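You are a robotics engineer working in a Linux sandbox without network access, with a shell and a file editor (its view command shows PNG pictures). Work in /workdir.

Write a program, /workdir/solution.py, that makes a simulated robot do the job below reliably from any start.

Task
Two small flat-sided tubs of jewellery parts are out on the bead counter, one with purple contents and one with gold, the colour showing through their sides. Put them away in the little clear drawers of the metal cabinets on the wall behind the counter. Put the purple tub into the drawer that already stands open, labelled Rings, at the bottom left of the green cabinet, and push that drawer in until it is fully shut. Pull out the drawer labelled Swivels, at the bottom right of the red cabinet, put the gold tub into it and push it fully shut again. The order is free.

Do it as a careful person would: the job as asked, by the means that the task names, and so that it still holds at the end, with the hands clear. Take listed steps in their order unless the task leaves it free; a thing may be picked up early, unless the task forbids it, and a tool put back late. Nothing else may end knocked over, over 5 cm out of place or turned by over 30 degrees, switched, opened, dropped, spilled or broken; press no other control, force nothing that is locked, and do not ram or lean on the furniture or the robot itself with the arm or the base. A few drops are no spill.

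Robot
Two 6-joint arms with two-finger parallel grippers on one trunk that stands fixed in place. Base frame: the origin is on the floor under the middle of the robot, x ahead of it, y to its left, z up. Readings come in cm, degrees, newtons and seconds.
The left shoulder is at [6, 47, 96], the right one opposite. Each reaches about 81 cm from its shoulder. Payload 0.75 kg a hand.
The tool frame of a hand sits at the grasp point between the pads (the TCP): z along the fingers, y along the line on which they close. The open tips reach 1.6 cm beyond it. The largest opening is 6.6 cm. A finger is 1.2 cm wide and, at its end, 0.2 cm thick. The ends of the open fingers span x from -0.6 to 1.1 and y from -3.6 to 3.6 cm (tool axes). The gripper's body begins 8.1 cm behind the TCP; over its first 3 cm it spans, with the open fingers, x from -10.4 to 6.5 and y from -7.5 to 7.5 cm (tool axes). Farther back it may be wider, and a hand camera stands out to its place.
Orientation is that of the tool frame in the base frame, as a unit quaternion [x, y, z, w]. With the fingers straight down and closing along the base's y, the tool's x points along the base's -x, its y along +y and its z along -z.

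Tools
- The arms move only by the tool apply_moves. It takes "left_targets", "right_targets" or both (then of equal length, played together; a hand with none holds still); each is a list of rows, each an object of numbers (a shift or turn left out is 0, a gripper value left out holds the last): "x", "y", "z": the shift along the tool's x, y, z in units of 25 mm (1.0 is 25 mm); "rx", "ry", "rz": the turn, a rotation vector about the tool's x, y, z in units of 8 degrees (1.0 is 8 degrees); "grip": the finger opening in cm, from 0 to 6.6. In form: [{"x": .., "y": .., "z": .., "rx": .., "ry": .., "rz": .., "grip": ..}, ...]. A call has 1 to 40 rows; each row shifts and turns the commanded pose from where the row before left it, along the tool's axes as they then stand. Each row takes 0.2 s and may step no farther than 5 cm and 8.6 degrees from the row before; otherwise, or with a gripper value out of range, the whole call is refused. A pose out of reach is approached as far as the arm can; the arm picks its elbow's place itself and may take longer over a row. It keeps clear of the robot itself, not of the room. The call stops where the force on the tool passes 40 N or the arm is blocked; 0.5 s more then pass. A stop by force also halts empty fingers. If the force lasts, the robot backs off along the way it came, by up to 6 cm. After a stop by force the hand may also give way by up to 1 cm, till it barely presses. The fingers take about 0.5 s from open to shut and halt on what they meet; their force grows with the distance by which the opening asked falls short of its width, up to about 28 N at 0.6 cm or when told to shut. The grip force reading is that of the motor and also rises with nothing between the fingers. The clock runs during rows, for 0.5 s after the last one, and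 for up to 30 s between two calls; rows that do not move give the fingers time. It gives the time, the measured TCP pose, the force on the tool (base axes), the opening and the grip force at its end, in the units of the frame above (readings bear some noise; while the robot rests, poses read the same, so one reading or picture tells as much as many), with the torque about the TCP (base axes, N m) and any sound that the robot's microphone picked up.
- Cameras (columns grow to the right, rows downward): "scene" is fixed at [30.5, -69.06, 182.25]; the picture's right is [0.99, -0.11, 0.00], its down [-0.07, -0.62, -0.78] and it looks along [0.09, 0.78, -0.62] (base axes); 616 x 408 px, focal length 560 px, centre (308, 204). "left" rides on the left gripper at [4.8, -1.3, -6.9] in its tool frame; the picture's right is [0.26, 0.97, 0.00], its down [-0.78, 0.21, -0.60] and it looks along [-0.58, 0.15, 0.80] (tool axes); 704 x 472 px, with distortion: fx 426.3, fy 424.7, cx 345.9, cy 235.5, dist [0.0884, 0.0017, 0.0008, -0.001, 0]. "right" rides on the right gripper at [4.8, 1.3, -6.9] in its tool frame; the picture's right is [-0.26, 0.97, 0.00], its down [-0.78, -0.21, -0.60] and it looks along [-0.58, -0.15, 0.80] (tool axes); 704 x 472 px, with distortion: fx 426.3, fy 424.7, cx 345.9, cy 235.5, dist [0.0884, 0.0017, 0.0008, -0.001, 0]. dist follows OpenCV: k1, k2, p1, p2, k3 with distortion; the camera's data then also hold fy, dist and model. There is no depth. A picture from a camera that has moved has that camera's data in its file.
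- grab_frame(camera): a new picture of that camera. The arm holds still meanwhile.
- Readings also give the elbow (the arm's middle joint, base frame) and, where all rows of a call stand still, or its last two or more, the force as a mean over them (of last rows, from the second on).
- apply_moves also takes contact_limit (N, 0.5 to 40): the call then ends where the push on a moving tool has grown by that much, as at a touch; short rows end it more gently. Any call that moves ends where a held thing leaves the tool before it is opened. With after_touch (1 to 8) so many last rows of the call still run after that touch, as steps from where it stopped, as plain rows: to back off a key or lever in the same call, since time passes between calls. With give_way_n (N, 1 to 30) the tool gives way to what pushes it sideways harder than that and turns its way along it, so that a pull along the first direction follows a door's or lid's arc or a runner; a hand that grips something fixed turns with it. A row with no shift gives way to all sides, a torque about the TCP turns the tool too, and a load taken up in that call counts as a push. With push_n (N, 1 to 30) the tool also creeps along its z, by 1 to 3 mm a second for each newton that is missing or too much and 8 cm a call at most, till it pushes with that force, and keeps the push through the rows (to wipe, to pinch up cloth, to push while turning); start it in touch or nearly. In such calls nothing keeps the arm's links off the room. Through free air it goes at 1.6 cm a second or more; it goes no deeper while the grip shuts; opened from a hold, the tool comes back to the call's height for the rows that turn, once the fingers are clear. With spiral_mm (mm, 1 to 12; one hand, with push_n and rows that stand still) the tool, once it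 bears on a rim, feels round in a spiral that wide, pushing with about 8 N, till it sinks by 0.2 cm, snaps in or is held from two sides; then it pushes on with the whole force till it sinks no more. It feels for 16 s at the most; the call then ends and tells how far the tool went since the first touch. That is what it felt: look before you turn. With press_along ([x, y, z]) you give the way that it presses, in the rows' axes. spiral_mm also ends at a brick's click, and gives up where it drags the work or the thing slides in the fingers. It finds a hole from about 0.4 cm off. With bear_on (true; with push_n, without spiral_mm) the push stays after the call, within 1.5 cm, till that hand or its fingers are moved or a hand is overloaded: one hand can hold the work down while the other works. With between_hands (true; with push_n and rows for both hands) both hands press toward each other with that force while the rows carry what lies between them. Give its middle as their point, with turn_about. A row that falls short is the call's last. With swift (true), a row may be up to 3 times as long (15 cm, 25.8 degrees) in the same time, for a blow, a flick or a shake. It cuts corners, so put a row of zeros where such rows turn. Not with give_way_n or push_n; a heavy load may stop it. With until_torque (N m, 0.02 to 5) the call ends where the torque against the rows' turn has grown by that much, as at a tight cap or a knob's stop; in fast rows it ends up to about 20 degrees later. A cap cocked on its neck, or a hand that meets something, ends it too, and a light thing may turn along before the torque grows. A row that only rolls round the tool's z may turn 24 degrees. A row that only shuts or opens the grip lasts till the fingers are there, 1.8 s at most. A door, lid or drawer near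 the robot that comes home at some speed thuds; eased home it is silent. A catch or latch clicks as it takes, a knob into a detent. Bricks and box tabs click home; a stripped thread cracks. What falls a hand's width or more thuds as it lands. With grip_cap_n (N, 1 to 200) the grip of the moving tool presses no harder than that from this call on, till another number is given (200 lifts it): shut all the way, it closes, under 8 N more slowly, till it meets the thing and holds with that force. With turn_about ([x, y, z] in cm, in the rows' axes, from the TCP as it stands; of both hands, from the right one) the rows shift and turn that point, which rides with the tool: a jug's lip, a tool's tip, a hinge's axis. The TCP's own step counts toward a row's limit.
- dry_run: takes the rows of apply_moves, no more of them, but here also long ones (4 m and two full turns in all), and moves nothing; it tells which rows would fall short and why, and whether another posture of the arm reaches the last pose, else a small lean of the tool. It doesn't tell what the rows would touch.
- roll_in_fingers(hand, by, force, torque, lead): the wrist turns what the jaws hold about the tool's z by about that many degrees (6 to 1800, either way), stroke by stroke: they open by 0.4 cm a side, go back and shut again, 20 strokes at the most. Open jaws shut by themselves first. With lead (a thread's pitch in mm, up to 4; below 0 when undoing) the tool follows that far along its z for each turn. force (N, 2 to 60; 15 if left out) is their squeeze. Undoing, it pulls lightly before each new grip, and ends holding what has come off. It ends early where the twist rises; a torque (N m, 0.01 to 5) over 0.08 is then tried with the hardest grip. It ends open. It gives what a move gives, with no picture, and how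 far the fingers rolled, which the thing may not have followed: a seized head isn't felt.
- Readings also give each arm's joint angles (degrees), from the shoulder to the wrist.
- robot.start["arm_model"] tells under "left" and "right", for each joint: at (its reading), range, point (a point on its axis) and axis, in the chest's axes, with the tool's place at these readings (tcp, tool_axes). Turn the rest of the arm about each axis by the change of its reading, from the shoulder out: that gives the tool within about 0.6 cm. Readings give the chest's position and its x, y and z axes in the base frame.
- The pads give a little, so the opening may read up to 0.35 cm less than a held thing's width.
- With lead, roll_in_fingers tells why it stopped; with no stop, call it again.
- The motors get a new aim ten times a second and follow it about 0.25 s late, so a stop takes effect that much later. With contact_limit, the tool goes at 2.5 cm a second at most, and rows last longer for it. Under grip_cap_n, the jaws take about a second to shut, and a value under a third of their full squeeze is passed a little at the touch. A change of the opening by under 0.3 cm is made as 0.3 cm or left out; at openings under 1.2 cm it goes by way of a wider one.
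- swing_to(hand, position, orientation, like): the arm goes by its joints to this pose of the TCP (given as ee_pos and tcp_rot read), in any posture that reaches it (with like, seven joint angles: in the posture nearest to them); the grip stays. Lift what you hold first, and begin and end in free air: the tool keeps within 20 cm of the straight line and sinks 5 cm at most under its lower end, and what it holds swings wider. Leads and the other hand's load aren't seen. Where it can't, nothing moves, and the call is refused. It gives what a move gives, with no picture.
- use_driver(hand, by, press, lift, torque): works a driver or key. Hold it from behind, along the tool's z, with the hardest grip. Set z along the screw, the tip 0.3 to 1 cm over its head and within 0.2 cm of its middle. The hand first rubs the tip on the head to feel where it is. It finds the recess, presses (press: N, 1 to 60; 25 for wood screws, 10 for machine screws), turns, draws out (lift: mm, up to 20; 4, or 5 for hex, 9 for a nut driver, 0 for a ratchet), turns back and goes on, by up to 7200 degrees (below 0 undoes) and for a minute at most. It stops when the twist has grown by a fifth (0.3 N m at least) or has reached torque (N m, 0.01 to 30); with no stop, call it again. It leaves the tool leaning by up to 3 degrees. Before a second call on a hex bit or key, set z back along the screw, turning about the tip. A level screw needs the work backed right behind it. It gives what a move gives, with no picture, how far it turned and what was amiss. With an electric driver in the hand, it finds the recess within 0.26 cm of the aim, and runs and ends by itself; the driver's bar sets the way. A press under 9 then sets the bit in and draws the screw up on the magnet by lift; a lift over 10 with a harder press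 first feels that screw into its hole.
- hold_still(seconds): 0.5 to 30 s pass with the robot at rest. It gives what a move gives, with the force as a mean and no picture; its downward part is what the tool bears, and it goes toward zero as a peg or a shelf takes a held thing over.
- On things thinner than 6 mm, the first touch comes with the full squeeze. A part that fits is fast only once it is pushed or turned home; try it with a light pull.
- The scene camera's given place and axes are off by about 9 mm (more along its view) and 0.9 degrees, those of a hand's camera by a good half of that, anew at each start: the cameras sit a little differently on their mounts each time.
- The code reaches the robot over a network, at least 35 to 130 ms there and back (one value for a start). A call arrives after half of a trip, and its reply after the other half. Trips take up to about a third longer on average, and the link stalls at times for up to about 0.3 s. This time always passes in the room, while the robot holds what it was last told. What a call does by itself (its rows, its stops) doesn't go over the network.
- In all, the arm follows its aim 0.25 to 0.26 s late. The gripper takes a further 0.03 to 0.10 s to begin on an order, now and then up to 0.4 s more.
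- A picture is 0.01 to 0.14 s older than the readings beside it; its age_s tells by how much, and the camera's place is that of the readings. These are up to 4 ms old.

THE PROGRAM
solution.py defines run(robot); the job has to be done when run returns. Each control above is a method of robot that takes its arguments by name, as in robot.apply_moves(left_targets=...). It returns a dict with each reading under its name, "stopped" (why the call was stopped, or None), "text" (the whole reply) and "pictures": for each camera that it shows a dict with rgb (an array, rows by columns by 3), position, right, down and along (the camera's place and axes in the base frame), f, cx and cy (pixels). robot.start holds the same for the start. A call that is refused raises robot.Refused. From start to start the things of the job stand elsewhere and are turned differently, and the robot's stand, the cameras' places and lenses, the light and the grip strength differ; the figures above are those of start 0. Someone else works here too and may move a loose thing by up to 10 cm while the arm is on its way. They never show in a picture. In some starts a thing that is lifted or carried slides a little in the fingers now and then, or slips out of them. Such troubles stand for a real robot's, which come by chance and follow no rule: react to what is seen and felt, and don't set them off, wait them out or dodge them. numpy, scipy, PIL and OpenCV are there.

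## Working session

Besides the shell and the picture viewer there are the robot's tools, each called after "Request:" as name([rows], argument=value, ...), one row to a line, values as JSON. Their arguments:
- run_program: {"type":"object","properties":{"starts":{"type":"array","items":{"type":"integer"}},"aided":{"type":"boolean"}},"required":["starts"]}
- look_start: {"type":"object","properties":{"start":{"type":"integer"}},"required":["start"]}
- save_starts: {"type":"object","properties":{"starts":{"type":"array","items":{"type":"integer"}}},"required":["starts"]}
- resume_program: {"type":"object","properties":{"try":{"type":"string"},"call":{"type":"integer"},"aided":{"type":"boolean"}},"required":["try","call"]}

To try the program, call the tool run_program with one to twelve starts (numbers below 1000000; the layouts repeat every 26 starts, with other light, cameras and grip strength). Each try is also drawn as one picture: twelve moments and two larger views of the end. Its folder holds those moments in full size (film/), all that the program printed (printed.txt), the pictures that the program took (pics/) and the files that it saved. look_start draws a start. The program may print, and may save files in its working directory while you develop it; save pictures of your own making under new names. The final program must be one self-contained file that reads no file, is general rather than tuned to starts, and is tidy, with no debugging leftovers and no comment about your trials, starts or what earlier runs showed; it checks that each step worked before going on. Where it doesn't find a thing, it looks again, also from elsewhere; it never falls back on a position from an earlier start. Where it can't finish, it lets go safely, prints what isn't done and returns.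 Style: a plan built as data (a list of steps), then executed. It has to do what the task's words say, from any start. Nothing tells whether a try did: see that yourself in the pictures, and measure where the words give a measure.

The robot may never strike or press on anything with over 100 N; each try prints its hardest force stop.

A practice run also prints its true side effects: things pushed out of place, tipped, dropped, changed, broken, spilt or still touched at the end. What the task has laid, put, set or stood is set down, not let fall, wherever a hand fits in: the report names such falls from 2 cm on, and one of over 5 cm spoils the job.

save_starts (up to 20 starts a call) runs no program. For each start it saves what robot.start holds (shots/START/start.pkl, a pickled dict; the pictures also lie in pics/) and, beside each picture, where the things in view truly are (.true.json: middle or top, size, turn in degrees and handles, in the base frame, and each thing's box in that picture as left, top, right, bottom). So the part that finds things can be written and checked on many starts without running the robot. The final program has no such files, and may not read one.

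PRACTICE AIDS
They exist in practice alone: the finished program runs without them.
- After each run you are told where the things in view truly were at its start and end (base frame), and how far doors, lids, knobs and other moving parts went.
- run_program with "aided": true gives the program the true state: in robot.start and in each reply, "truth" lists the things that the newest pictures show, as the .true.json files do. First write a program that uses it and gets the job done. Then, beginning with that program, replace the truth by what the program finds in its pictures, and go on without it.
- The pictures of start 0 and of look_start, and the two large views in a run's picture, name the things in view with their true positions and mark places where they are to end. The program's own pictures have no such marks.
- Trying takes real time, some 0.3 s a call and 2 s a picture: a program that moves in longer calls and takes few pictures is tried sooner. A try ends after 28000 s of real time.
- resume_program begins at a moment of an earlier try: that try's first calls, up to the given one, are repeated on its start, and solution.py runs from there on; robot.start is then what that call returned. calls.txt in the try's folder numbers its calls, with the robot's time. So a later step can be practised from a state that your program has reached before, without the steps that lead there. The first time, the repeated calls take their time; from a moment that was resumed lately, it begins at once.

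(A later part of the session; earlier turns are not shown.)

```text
truly, parts that move: rings drawer slides from 0 (shut) to 115 (open) mm: 115 at the start, -0 to 115 on the way, -0 at the end; swivels drawer slides from 0 (shut) to 115 (open) mm: 0 at the start, 0 to 115 on the way, -0 at the end; kettle lid turns from 0 (shut) to 82 (open) degrees: -0 at the start, -0 to -0 on the way, -0 at the end; kettle switch turns from 0 (shut) to 14 (open) degrees: 0 at the start, 0 to 0 on the way, 0 at the end; snow drawer slides from 0 (shut) to 115 (open) mm: -0 at the start, -0 to -0 on the way, -0 at the end; crowns drawer slides from 0 (shut) to 115 (open) mm: 0 at the start, 0 to 0 on the way, 0 at the end; wax drawer slides from 0 (shut) to 115 (open) mm: 0 at the start, 0 to 0 on the way, 0 at the end; suns drawer slides from 0 (shut) to 115 (open) mm: 0 at the start, 0 to 0 on the way, 0 at the end
Both tubs are put away and both drawers are shut.

start 260015: the program ran to its end; ended at 206 s after 103 calls; force stops 0; side effects: none; picture: runs/064_start260015/film.png
truly, at the start (base frame, cm): rings tub middle [30.9, 16.0, 87.4], turned -180.0 degrees; rings compartment top [59.6, 12.2, 98.8], turned -90.0 degrees; rings drawer middle [61.4, 12.2, 100.4], slid to 11.5 (shut 0.0, open 11.5); swivels drawer middle [72.9, 26.2, 100.4], slid to 0.0 (shut 0.0, open 11.5); swivels tub middle [30.6, 26.3, 87.4], turned 116.0 degrees; kettle lid middle [41.1, -18.5, 107.5], turned to -0.0 degrees (shut 0.0, open 82.0); kettle switch middle [31.3, -23.7, 89.8], turned to 0.0 degrees (shut 0.0, open 14.0); kettle middle [41.0, -21.3, 97.4], turned -90.0 degrees; portion cup middle [36.0, 40.6, 89.3], turned 0.0 degrees; kettle base middle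 [41.0, -18.2, 87.1], turned -90.0 degrees; bugles tub middle [70.1, 26.2, 120.1], turned -92.0 degrees; numbers tub middle [70.1, 26.2, 126.7], turned -87.0 degrees; tabs tub middle [70.1, 26.2, 113.5], turned -89.0 degrees; suckers tub middle [70.1, 12.2, 126.7], turned -95.0 degrees; axles tub middle [70.1, 26.2, 133.3], turned -91.0 degrees; portion cup middle [36.0, 49.6, 89.3], turned 0.0 degrees
truly, at the end (base frame, cm): rings tub middle [69.8, 12.1, 100.3], turned 89.0 degrees; rings drawer middle [72.9, 12.2, 100.4], slid to -0.0 (shut 0.0, open 11.5); swivels drawer middle [72.9, 26.2, 100.4], slid to -0.0 (shut 0.0, open 11.5); swivels tub middle [71.0, 26.4, 100.3], turned -86.0 degrees; kettle lid middle [41.1, -18.5, 107.5], turned to -0.0 degrees (shut 0.0, open 82.0); portion cup middle [36.0, 40.6, 89.3], turned 0.0 degrees; kettle switch middle [31.3, -23.7, 89.8], turned to 0.0 degrees (shut 0.0, open 14.0); kettle middle [41.0, -21.3, 97.4], turned -90.0 degrees; tubes tub middle [70.1, 50.8, 120.1], turned -91.0 degrees; nibs tub middle [70.1, 42.6, 126.7], turned -88.0 degrees; chains tub middle [70.1, 50.8, 113.5], turned -92.0 degrees; cords tub middle [70.1, 42.6, 113.5], turned -94.0 degrees; drops tub middle [70.1, 34.4, 120.1], turned -92.0 degrees; loops tub middle [70.1, 34.4, 113.5], turned -91.0 degrees; rhinestones tub middle [70.1, 42.6, 106.9], turned -92.0 degrees; tubes drawer middle [72.9, 50.8, 120.2], slid to -0.0 (shut 0.0, open 11.5)
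truly, parts that move: rings drawer slides from 0 (shut) to 115 (open) mm: 115 at the start, -0 to 115 on the way, -0 at the end; swivels drawer slides from 0 (shut) to 115 (open) mm: 0 at the start, 0 to 113.3 on the way, -0 at the end; kettle lid turns from 0 (shut) to 82 (open) degrees: -0 at the start, -0 to -0 on the way, -0 at the end; kettle switch turns from 0 (shut) to 14 (open) degrees: 0 at the start, 0 to 0 on the way, 0 at the end; snow drawer slides from 0 (shut) to 115 (open) mm: -0 at the start, -0 to -0 on the way, -0 at the end; wax drawer slides from 0 (shut) to 115 (open) mm: 0 at the start, 0 to 0 on the way, 0 at the end; crowns drawer slides from 0 (shut) to 115 (open) mm: 0 at the start, 0 to 0 on the way, 0 at the end; suns drawer slides from 0 (shut) to 115 (open) mm: 0 at the start, 0 to 0 on the way, 0 at the end
Both tubs are put away and both drawers are shut.

start 260016: the program ran to its end; ended at 196 s after 99 calls; force stops 0; side effects: none; picture: runs/064_start260016/film.png
truly, at the start (base frame, cm): rings tub middle [26.7, 6.8, 87.4], turned -48.0 degrees; rings compartment top [59.6, 7.2, 98.8], turned -90.0 degrees; rings drawer middle [61.4, 7.2, 100.4], slid to 11.5 (shut 0.0, open 11.5); swivels drawer middle [72.9, 21.2, 100.4], slid to 0.0 (shut 0.0, open 11.5); swivels tub middle [35.4, 22.9, 87.4], turned 86.0 degrees; kettle lid middle [41.1, -23.5, 107.5], turned to -0.0 degrees (shut 0.0, open 82.0); kettle middle [41.0, -26.3, 97.4], turned -90.0 degrees; kettle base middle [41.0, -23.2, 87.1], turned -90.0 degrees; portion cup middle [48.2, 30.0, 89.3], turned 0.0 degrees; seals tub middle [70.1, -33.8, 113.5], turned -87.0 degrees; coins tub middle [70.1, -33.8, 106.9], turned -92.0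 degrees; portion cup middle [48.2, 39.0, 89.3], turned 0.0 degrees; fins tub middle [70.1, -33.8, 126.7], turned -92.0 degrees; bugles tub middle [70.1, 21.2, 120.1], turned -92.0 degrees; numbers tub middle [70.1, 21.2, 126.7], turned -87.0 degrees; drops tub middle [70.1, 29.4, 120.1], turned -92.0 degrees
truly, at the end (base frame, cm): rings tub middle [69.6, 7.3, 100.3], turned -91.0 degrees; rings drawer middle [72.9, 7.2, 100.4], slid to -0.0 (shut 0.0, open 11.5); swivels drawer middle [72.9, 21.2, 100.4], slid to -0.0 (shut 0.0, open 11.5); swivels tub middle [69.9, 21.6, 100.3], turned 91.0 degrees; kettle lid middle [41.1, -23.5, 107.5], turned to -0.0 degrees (shut 0.0, open 82.0); kettle middle [41.0, -26.3, 97.4], turned -90.0 degrees; portion cup middle [48.2, 39.0, 89.3], turned 0.0 degrees; kettle base middle [41.0, -23.2, 87.1], turned -90.0 degrees; sequin spoon middle [48.2, 49.0, 86.7], turned 0.0 degrees; portion cup middle [48.2, 30.0, 89.3], turned 0.0 degrees; tubes drawer middle [72.9, 45.8, 120.2], slid to -0.0 (shut 0.0, open 11.5); sequin bowl middle [50.2, 63.0, 88.8], turned 0.0 degrees; knobs tub middle [70.1, 37.6, 133.3], turned -92.0 degrees; staples drawer middle [72.9, 45.8, 126.8], slid to 0.0 (shut 0.0, open 11.5); cubes drawer middle [72.9, 54.0, 120.2], slid to 0.0 (shut 0.0, open 11.5); chains drawer middle [72.9, 45.8, 113.6], slid to -0.0 (shut 0.0, open 11.5)
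truly, parts that move: rings drawer slides from 0 (shut) to 115 (open) mm: 115 at the start, -0 to 115 on the way, -0 at the end; swivels drawer slides from 0 (shut) to 115 (open) mm: 0 at the start, 0 to 115 on the way, -0 at the end; kettle lid turns from 0 (shut) to 82 (open) degrees: -0 at the start, -0 to -0 on the way, -0 at the end; snow drawer slides from 0 (shut) to 115 (open) mm: -0 at the start, -0 to -0 on the way, -0 at the end; wax drawer slides from 0 (shut) to 115 (open) mm: 0 at the start, 0 to 0 on the way, 0 at the end; suns drawer slides from 0 (shut) to 115 (open) mm: 0 at the start, 0 to 0 on the way, 0 at the end; crowns drawer slides from 0 (shut) to 115 (open) mm: 0 at the start, 0 to 0 on the way, 0 at the end; labels drawer slides from 0 (shut) to 115 (open) mm: 0 at the start, 0 to 0 on the way, 0 at the end
Both tubs are put away and both drawers are shut.

start 260019: the program ran to its end; ended at 206 s after 102 calls; force stops 0; side effects: none; picture: runs/064_start260019/film.png
truly, at the start (base frame, cm): rings tub middle [29.8, -8.7, 87.4], turned 92.0 degrees; rings compartment top [59.6, -2.8, 98.8], turned -90.0 degrees; rings drawer middle [61.4, -2.8, 100.4], slid to 11.5 (shut 0.0, open 11.5); swivels drawer middle [72.9, 11.2, 100.4], slid to 0.0 (shut 0.0, open 11.5); swivels tub middle [39.9, 3.2, 87.4], turned 154.0 degrees; kettle lid middle [41.1, -33.5, 107.5], turned to -0.0 degrees (shut 0.0, open 82.0); kettle middle [41.0, -36.3, 97.4], turned -90.0 degrees; kettle switch middle [31.3, -38.7, 89.8], turned to 0.0 degrees (shut 0.0, open 14.0); sequin bowl middle [47.3, 53.0, 88.8], turned 0.0 degrees; spare jar cap middle [38.0, 71.0, 94.1], turned -90.0 degrees; kettle base middle [41.0,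 -33.2, 87.1], turned -90.0 degrees; sequin spoon middle [45.3, 39.0, 86.7], turned 0.0 degrees; portion cup middle [45.3, 29.0, 89.3], turned 0.0 degrees; spare jar middle [38.0, 71.0, 90.2], turned -90.0 degrees; lockets tub middle [70.1, 44.0, 113.5], turned -88.0 degrees; moons tub middle [70.1, 52.2, 120.1], turned -93.0 degrees
truly, at the end (base frame, cm): rings tub middle [70.5, -2.3, 100.3], turned 96.0 degrees; rings drawer middle [72.8, -2.8, 100.4], slid to 0.04 (shut 0.0, open 11.5); swivels drawer middle [72.9, 11.2, 100.4], slid to -0.0 (shut 0.0, open 11.5); swivels tub middle [71.5, 11.2, 100.3], turned 90.0 degrees; kettle lid middle [41.1, -33.5, 107.5], turned to -0.0 degrees (shut 0.0, open 82.0); kettle middle [41.0, -36.3, 97.4], turned -90.0 degrees; kettle switch middle [31.3, -38.7, 89.8], turned to 0.0 degrees (shut 0.0, open 14.0); sequin bowl middle [47.3, 53.0, 88.8], turned 0.0 degrees; moons tub middle [70.1, 52.2, 120.1], turned -93.0 degrees; tacks tub middle [70.1, 44.0, 126.7], turned -92.0 degrees; kettle base middle [41.0, -33.2, 87.1], turned -90.0 degrees; sequin spoon middle [45.3, 39.0, 86.7], turned 0.0 degrees; washers tub middle [70.1, 52.2, 126.7], turned -91.0 degrees; lockets tub middle [70.1, 44.0, 113.5], turned -88.0 degrees; portion cup middle [45.3, 29.0, 89.3], turned 0.0 degrees; tubes tub middle [70.1, 35.8, 120.1], turned -91.0 degrees
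truly, parts that move: rings drawer slides from 0 (shut) to 115 (open) mm: 115 at the start, -0 to 115 on the way, 0.4 at the end; swivels drawer slides from 0 (shut) to 115 (open) mm: 0 at the start, 0 to 113.2 on the way, -0 at the end; kettle lid turns from 0 (shut) to 82 (open) degrees: -0 at the start, -0 to -0 on the way, -0 at the end; kettle switch turns from 0 (shut) to 14 (open) degrees: 0 at the start, 0 to 0 on the way, 0 at the end; snow drawer slides from 0 (shut) to 115 (open) mm: -0 at the start, -0 to -0 on the way, -0 at the end; wax drawer slides from 0 (shut) to 115 (open) mm: 0 at the start, 0 to 0 on the way, 0 at the end; suns drawer slides from 0 (shut) to 115 (open) mm: 0 at the start, 0 to 0 on the way, 0 at the end; crowns drawer slides from 0 (shut) to 115 (open) mm: 0 at the start, 0 to 0 on the way, 0 at the end
Both tubs are put away and both drawers are shut.

start 260022: the program ran to its end; ended at 241 s after 115 calls; force stops 0; side effects: none; picture: runs/064_start260022/film.png
truly, at the start (base frame, cm): rings tub middle [28.7, 2.6, 87.4], turned 171.0 degrees; rings compartment top [59.6, -2.8, 98.8], turned -90.0 degrees; rings drawer middle [61.4, -2.8, 100.4], slid to 11.5 (shut 0.0, open 11.5); swivels drawer middle [72.9, 11.2, 100.4], slid to 0.0 (shut 0.0, open 11.5); swivels tub middle [36.1, 7.2, 87.4], turned 13.0 degrees; swivels compartment top [71.1, 11.2, 98.8], turned -90.0 degrees; kettle lid middle [41.1, -33.5, 107.5], turned to -0.0 degrees (shut 0.0, open 82.0); kettle middle [41.0, -36.3, 97.4], turned -90.0 degrees; kettle switch middle [31.3, -38.7, 89.8], turned to 0.0 degrees (shut 0.0, open 14.0); sequin bowl middle [38.0, 55.8, 88.8], turned 0.0 degrees; sequin spoon middle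 [36.0, 41.8, 86.7], turned 0.0 degrees; portion cup middle [36.0, 31.8, 89.3], turned 0.0 degrees; spare jar cap middle [38.0, 71.0, 94.1], turned -90.0 degrees; kettle base middle [41.0, -33.2, 87.1], turned -90.0 degrees; spare jar middle [38.0, 71.0, 90.2], turned -90.0 degrees; portion cup middle [36.0, 22.8, 89.3], turned 0.0 degrees
truly, at the end (base frame, cm): rings tub middle [70.6, -3.1, 100.3], turned -76.0 degrees; rings drawer middle [72.9, -2.8, 100.4], slid to -0.0 (shut 0.0, open 11.5); swivels drawer middle [72.9, 11.2, 100.4], slid to -0.0 (shut 0.0, open 11.5); swivels tub middle [70.6, 11.6, 100.3], turned -90.0 degrees; swivels compartment top [71.1, 11.2, 98.8], turned -90.0 degrees; kettle lid middle [41.1, -33.5, 107.5], turned to -0.0 degrees (shut 0.0, open 82.0); kettle middle [41.0, -36.3, 97.4], turned -90.0 degrees; kettle switch middle [31.3, -38.7, 89.8], turned to 0.0 degrees (shut 0.0, open 14.0); sequin bowl middle [38.0, 55.8, 88.8], turned 0.0 degrees; sequin spoon middle [36.0, 41.8, 86.7], turned 0.0 degrees; kettle base middle [41.0, -33.2, 87.1], turned -90.0 degrees; moons tub middle [70.1, 52.2, 120.1], turned -93.0 degrees; tacks tub middle [70.1, 44.0, 126.7], turned -92.0 degrees; fins tub middle [70.1, -43.8, 126.7], turned -92.0 degrees; washers tub middle [70.1, 52.2, 126.7], turned -91.0 degrees; seals tub middle [70.1, -43.8, 113.5], turned -87.0 degrees
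truly, parts that move: rings drawer slides from 0 (shut) to 115 (open) mm: 115 at the start, -0 to 115 on the way, -0 at the end; swivels drawer slides from 0 (shut) to 115 (open) mm: 0 at the start, 0 to 113.3 on the way, -0 at the end; kettle lid turns from 0 (shut) to 82 (open) degrees: -0 at the start, -0 to -0 on the way, -0 at the end; kettle switch turns from 0 (shut) to 14 (open) degrees: 0 at the start, 0 to 0 on the way, 0 at the end; snow drawer slides from 0 (shut) to 115 (open) mm: -0 at the start, -0 to -0 on the way, -0 at the end; wax drawer slides from 0 (shut) to 115 (open) mm: 0 at the start, 0 to 0 on the way, 0 at the end; suns drawer slides from 0 (shut) to 115 (open) mm: 0 at the start, 0 to 0 on the way, 0 at the end; crowns drawer slides from 0 (shut) to 115 (open) mm: 0 at the start, 0 to 0 on the way, 0 at the end
Both tubs are put away and both drawers are shut.

start 260024: the program ran to its end; ended at 209 s after 106 calls; force stops 0; side effects: none; picture: runs/064_start260024/film.png
truly, at the start (base frame, cm): rings tub middle [36.6, -18.8, 87.4], turned -92.0 degrees; rings compartment top [59.6, -12.8, 98.8], turned -90.0 degrees; rings drawer middle [61.4, -12.8, 100.4], slid to 11.5 (shut 0.0, open 11.5); swivels drawer middle [72.9, 1.2, 100.4], slid to 0.0 (shut 0.0, open 11.5); swivels tub middle [39.1, -10.9, 87.4], turned 178.0 degrees; kettle lid middle [41.1, -43.5, 107.5], turned to -0.0 degrees (shut 0.0, open 82.0); kettle middle [41.0, -46.3, 97.4], turned -90.0 degrees; kettle switch middle [31.3, -48.7, 89.8], turned to 0.0 degrees (shut 0.0, open 14.0); spare jar cap middle [38.0, 61.0, 94.1], turned -90.0 degrees; sequin bowl middle [42.4, 43.0, 88.8], turned 0.0 degrees; spare jar middle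 [38.0, 61.0, 90.2], turned -90.0 degrees; kettle base middle [41.0, -43.2, 87.1], turned -90.0 degrees; glass gravel jar cap middle [38.0, 73.0, 94.1], turned -90.0 degrees; sequin spoon middle [40.4, 29.0, 86.7], turned 0.0 degrees; glass gravel jar middle [38.0, 73.0, 90.2], turned -90.0 degrees; portion cup middle [40.4, 19.0, 89.3], turned 0.0 degrees
truly, at the end (base frame, cm): rings tub middle [70.9, -12.9, 100.3], turned -92.0 degrees; rings drawer middle [72.9, -12.8, 100.4], slid to -0.0 (shut 0.0, open 11.5); swivels drawer middle [72.9, 1.2, 100.4], slid to -0.0 (shut 0.0, open 11.5); swivels tub middle [72.2, 0.9, 100.3], turned -92.0 degrees; kettle lid middle [41.1, -43.5, 107.5], turned to -0.0 degrees (shut 0.0, open 82.0); kettle middle [41.0, -46.3, 97.4], turned -90.0 degrees; spare jar cap middle [38.0, 61.0, 94.1], turned -90.0 degrees; kettle switch middle [31.3, -48.7, 89.8], turned to 0.0 degrees (shut 0.0, open 14.0); sequin bowl middle [42.4, 43.0, 88.8], turned 0.0 degrees; spare jar middle [38.0, 61.0, 90.2], turned -90.0 degrees; kettle base middle [41.0, -43.2, 87.1], turned -90.0 degrees; glass gravel jar cap middle [38.0, 73.0, 94.1], turned -90.0 degrees; paws tub middle [70.1, -37.4, 126.7], turned -91.0 degrees; sequin spoon middle [40.4, 29.0, 86.7], turned 0.0 degrees; sticks tub middle [70.1, -37.4, 133.3], turned -87.0 degrees; moons drawer middle [72.9, 42.2, 120.2], slid to 0.0 (shut 0.0, open 11.5)
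truly, parts that move: rings drawer slides from 0 (shut) to 115 (open) mm: 115 at the start, -0 to 115 on the way, -0 at the end; swivels drawer slides from 0 (shut) to 115 (open) mm: 0 at the start, 0 to 115 on the way, -0 at the end; kettle lid turns from 0 (shut) to 82 (open) degrees: -0 at the start, -0 to -0 on the way, -0 at the end; kettle switch turns from 0 (shut) to 14 (open) degrees: 0 at the start, 0 to 0 on the way, 0 at the end; snow drawer slides from 0 (shut) to 115 (open) mm: -0 at the start, -0 to -0 on the way, -0 at the end; wax drawer slides from 0 (shut) to 115 (open) mm: 0 at the start, 0 to 0 on the way, 0 at the end; crowns drawer slides from 0 (shut) to 115 (open) mm: 0 at the start, 0 to 0 on the way, 0 at the end; suns drawer slides from 0 (shut) to 115 (open) mm: 0 at the start, 0 to 0 on the way, 0 at the end
Both tubs are put away and both drawers are shut.
```

View /workdir/runs/064_start260000/film.png

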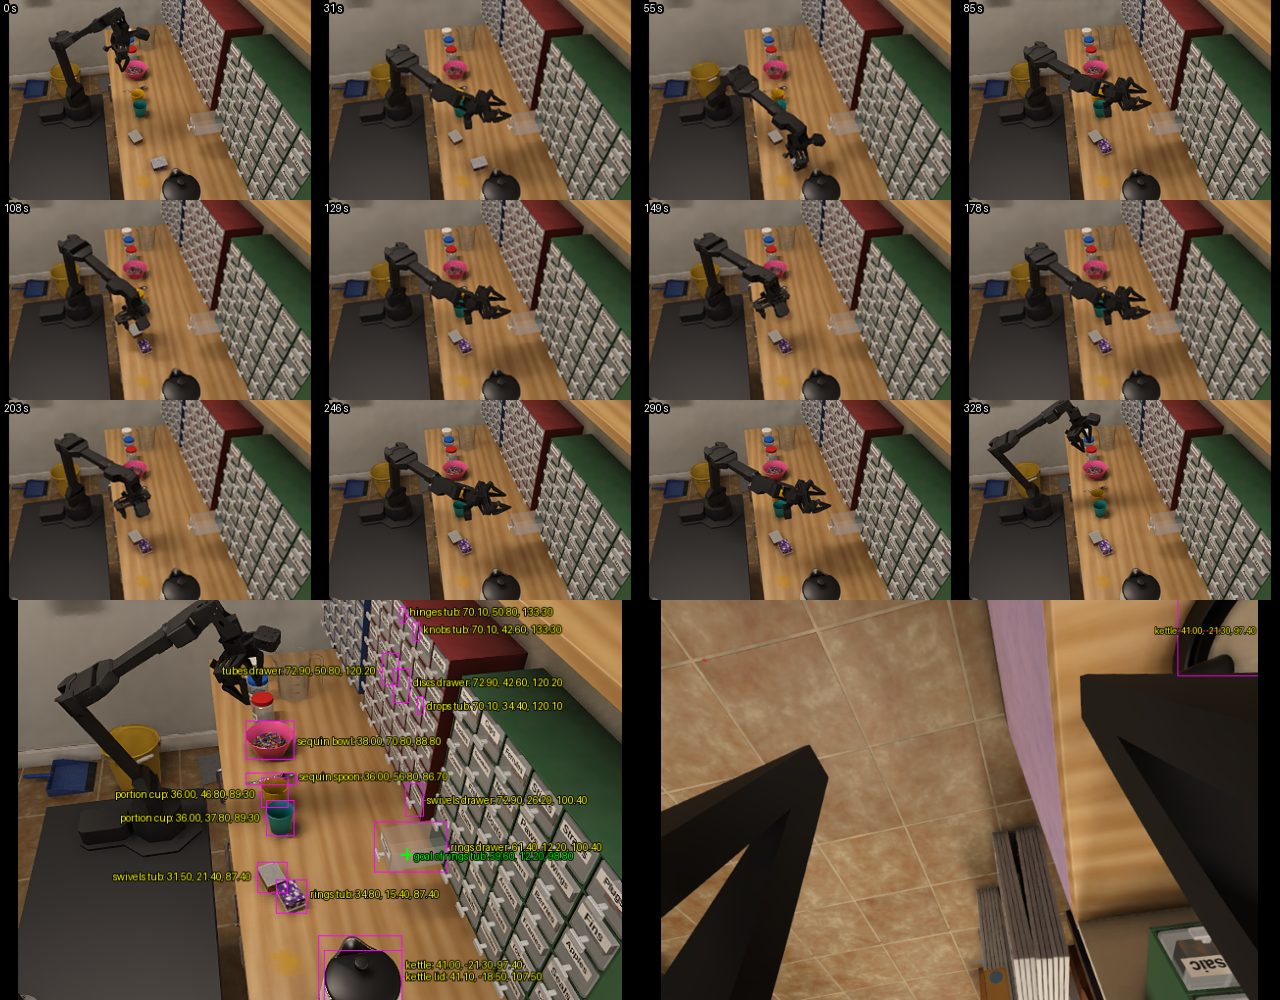

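View /workdir/runs/064_start260009/film.png

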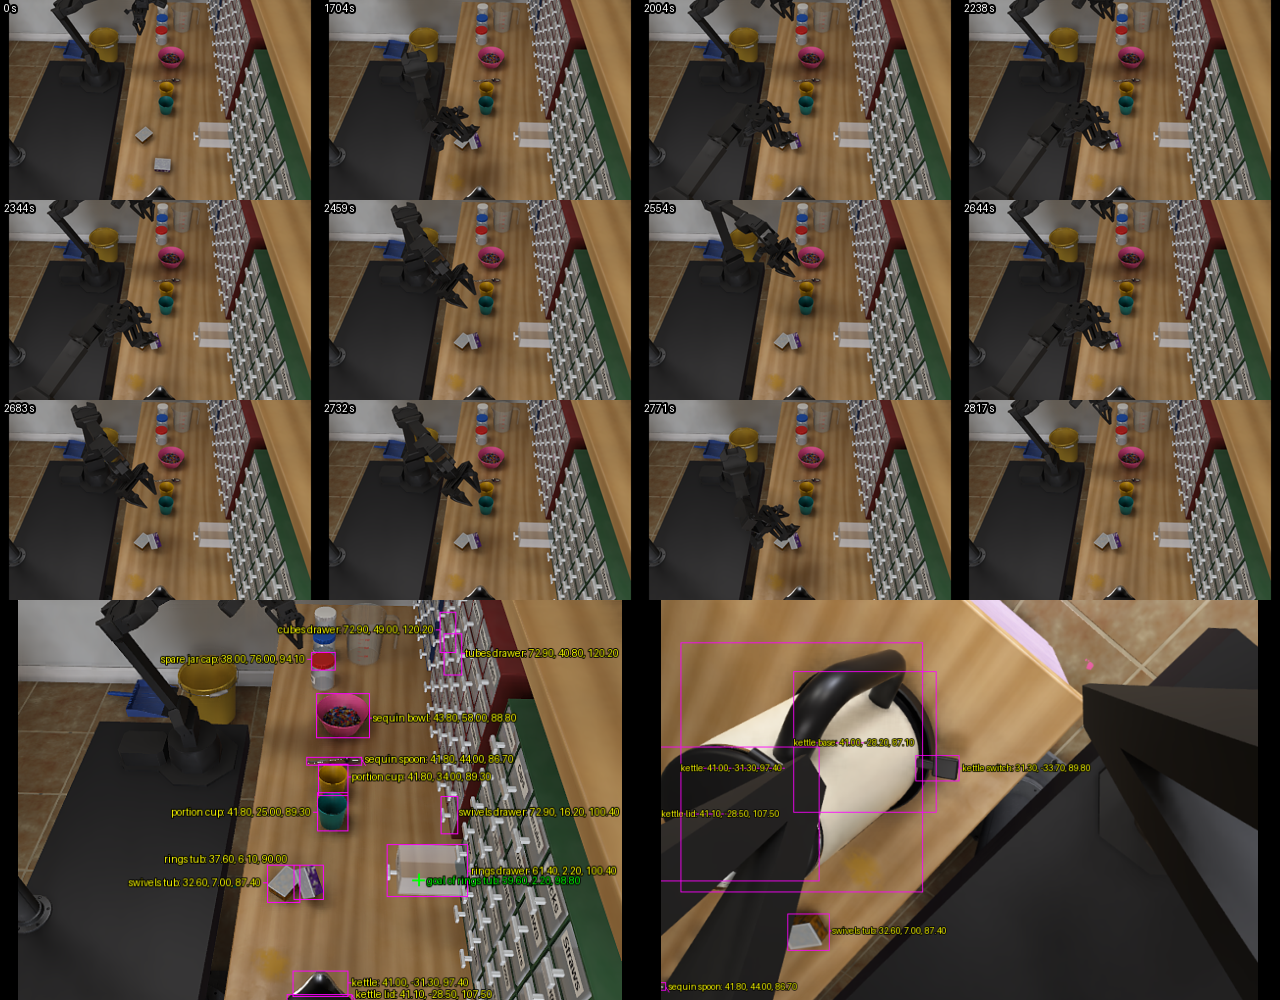

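```bash
cd /workdir; ls runs/064_start260000 runs/064_start260000/pics | head -70; ls runs/064_start260009/pics | wc -l; ls runs/064_start260009/pics | head -40; head -70 runs/064_start260009/calls.txt | tr '\n' ';'
```

```text
runs/064_start260000:
calls.txt
film
film.png
pics
printed.txt
solution.py

runs/064_start260000/pics:
000_left.json
000_left.png
000_right.json
000_right.png
000_scene.json
000_scene.png
001_scene.json
001_scene.png
002_scene.json
002_scene.png
005_left.json
005_left.png
009_left.json
009_left.png
014_left.json
014_left.png
029_left.json
029_left.png
031_left.json
031_left.png
034_left.json
034_left.png
036_left.json
036_left.png
037_scene.json
037_scene.png
039_left.json
039_left.png
043_left.json
043_left.png
047_left.json
047_left.png
054_left.json
054_left.png
057_left.json
057_left.png
067_left.json
067_left.png
070_left.json
070_left.png
072_left.json
072_left.png
075_left.json
075_left.png
076_scene.json
076_scene.png
078_left.json
078_left.png
082_left.json
082_left.png
084_left.json
084_left.png
091_left.json
091_left.png
095_left.json
095_left.png
104_left.json
104_left.png
106_left.json
106_left.png
108_left.json
884
000_left.json
000_left.png
000_right.json
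000_right.png
000_scene.json
000_scene.png
001_scene.json
001_scene.png
002_scene.json
002_scene.png
005_left.json
005_left.png
010_right.json
010_right.png
014_right.json
014_right.png
017_right.json
017_right.png
031_left.json
031_left.png
033_left.json
033_left.png
036_left.json
036_left.png
038_left.json
038_left.png
039_scene.json
039_scene.png
041_left.json
041_left.png
044_left.json
044_left.png
048_left.json
048_left.png
051_left.json
051_left.png
069_left.json
069_left.png
074_left.json
074_left.png
1 0.1 s grab_frame;2 21.7 s grab_frame;3 29.6 s apply_moves;4 29.6 s grab_frame;5 37.4 s apply_moves;6 43.2 s apply_moves;7 43.2 s grab_frame;8 46.9 s apply_moves;9 49.4 s apply_moves;10 49.5 s grab_frame;11 54.9 s apply_moves;12 55.0 s grab_frame;13 56.5 s apply_moves;14 57.5 s apply_moves;15 59.0 s apply_moves;16 60.5 s apply_moves;17 62.2 s apply_moves;18 63.4 s apply_moves;19 65.2 s apply_moves;20 65.9 s apply_moves;21 69.8 s apply_moves;22 73.7 s apply_moves;23 73.8 s grab_frame;24 77.0 s apply_moves;25 77.0 s grab_frame;26 80.7 s apply_moves;27 80.7 s grab_frame;28 83.9 s apply_moves;29 84.0 s grab_frame;30 86.2 s grab_frame;31 91.0 s apply_moves;32 91.0 s grab_frame;33 96.7 s apply_moves;34 96.8 s grab_frame;35 103.7 s apply_moves;36 105.4 s apply_moves;37 105.5 s grab_frame;38 116.1 s apply_moves;39 116.2 s grab_frame;40 117.9 s apply_moves;41 118.7 s apply_moves;42 120.1 s apply_moves;43 121.7 s apply_moves;44 123.3 s apply_moves;45 127.5 s apply_moves;46 128.8 s apply_moves;47 130.0 s apply_moves;48 131.4 s apply_moves;49 132.4 s apply_moves;50 133.9 s apply_moves;51 135.5 s apply_moves;52 139.5 s apply_moves;53 143.7 s apply_moves;54 143.8 s grab_frame;55 152.7 s apply_moves;56 153.5 s apply_moves;57 154.3 s apply_moves;58 154.3 s grab_frame;59 155.9 s apply_moves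;60 156.6 s apply_moves;61 158.1 s apply_moves;62 159.7 s apply_moves;63 161.7 s apply_moves;64 163.1 s apply_moves;65 167.6 s apply_moves;66 167.7 s grab_frame;67 169.4 s apply_moves;68 170.8 s apply_moves;69 173.6 s apply_moves;70 174.6 s apply_moves;
```

```bash
cd /workdir; cat > dev/sheet_pics.py <<'E'
import sys, glob, cv2, numpy as np, os
d,a,b=sys.argv[1],int(sys.argv[2]),int(sys.argv[3]); cols=int(sys.argv[4]) if len(sys.argv)>4 else 5
fs=sorted(glob.glob(f'/workdir/runs/{d}/pics/*.png'),key=lambda f:int(os.path.basename(f).split('_')[0]))
fs=[f for f in fs if a<=int(os.path.basename(f).split('_')[0])<=b]
W=1700//cols; H=W*472//704
ims=[]
for f in fs:
    im=cv2.resize(cv2.imread(f),(W,H),interpolation=cv2.INTER_AREA); cv2.putText(im,os.path.basename(f)[:-4],(4,16),0,.55,(0,255,0),2); ims.append(im)
while len(ims)%cols: ims.append(np.zeros_like(ims[0]))
cv2.imwrite('/workdir/dev/tmp_a.png',np.vstack([np.hstack(ims[i:i+cols]) for i in range(0,len(ims),cols)])); print(len(fs))
E
python dev/sheet_pics.py 064_start260009 10 175 6
```

```text
31
```

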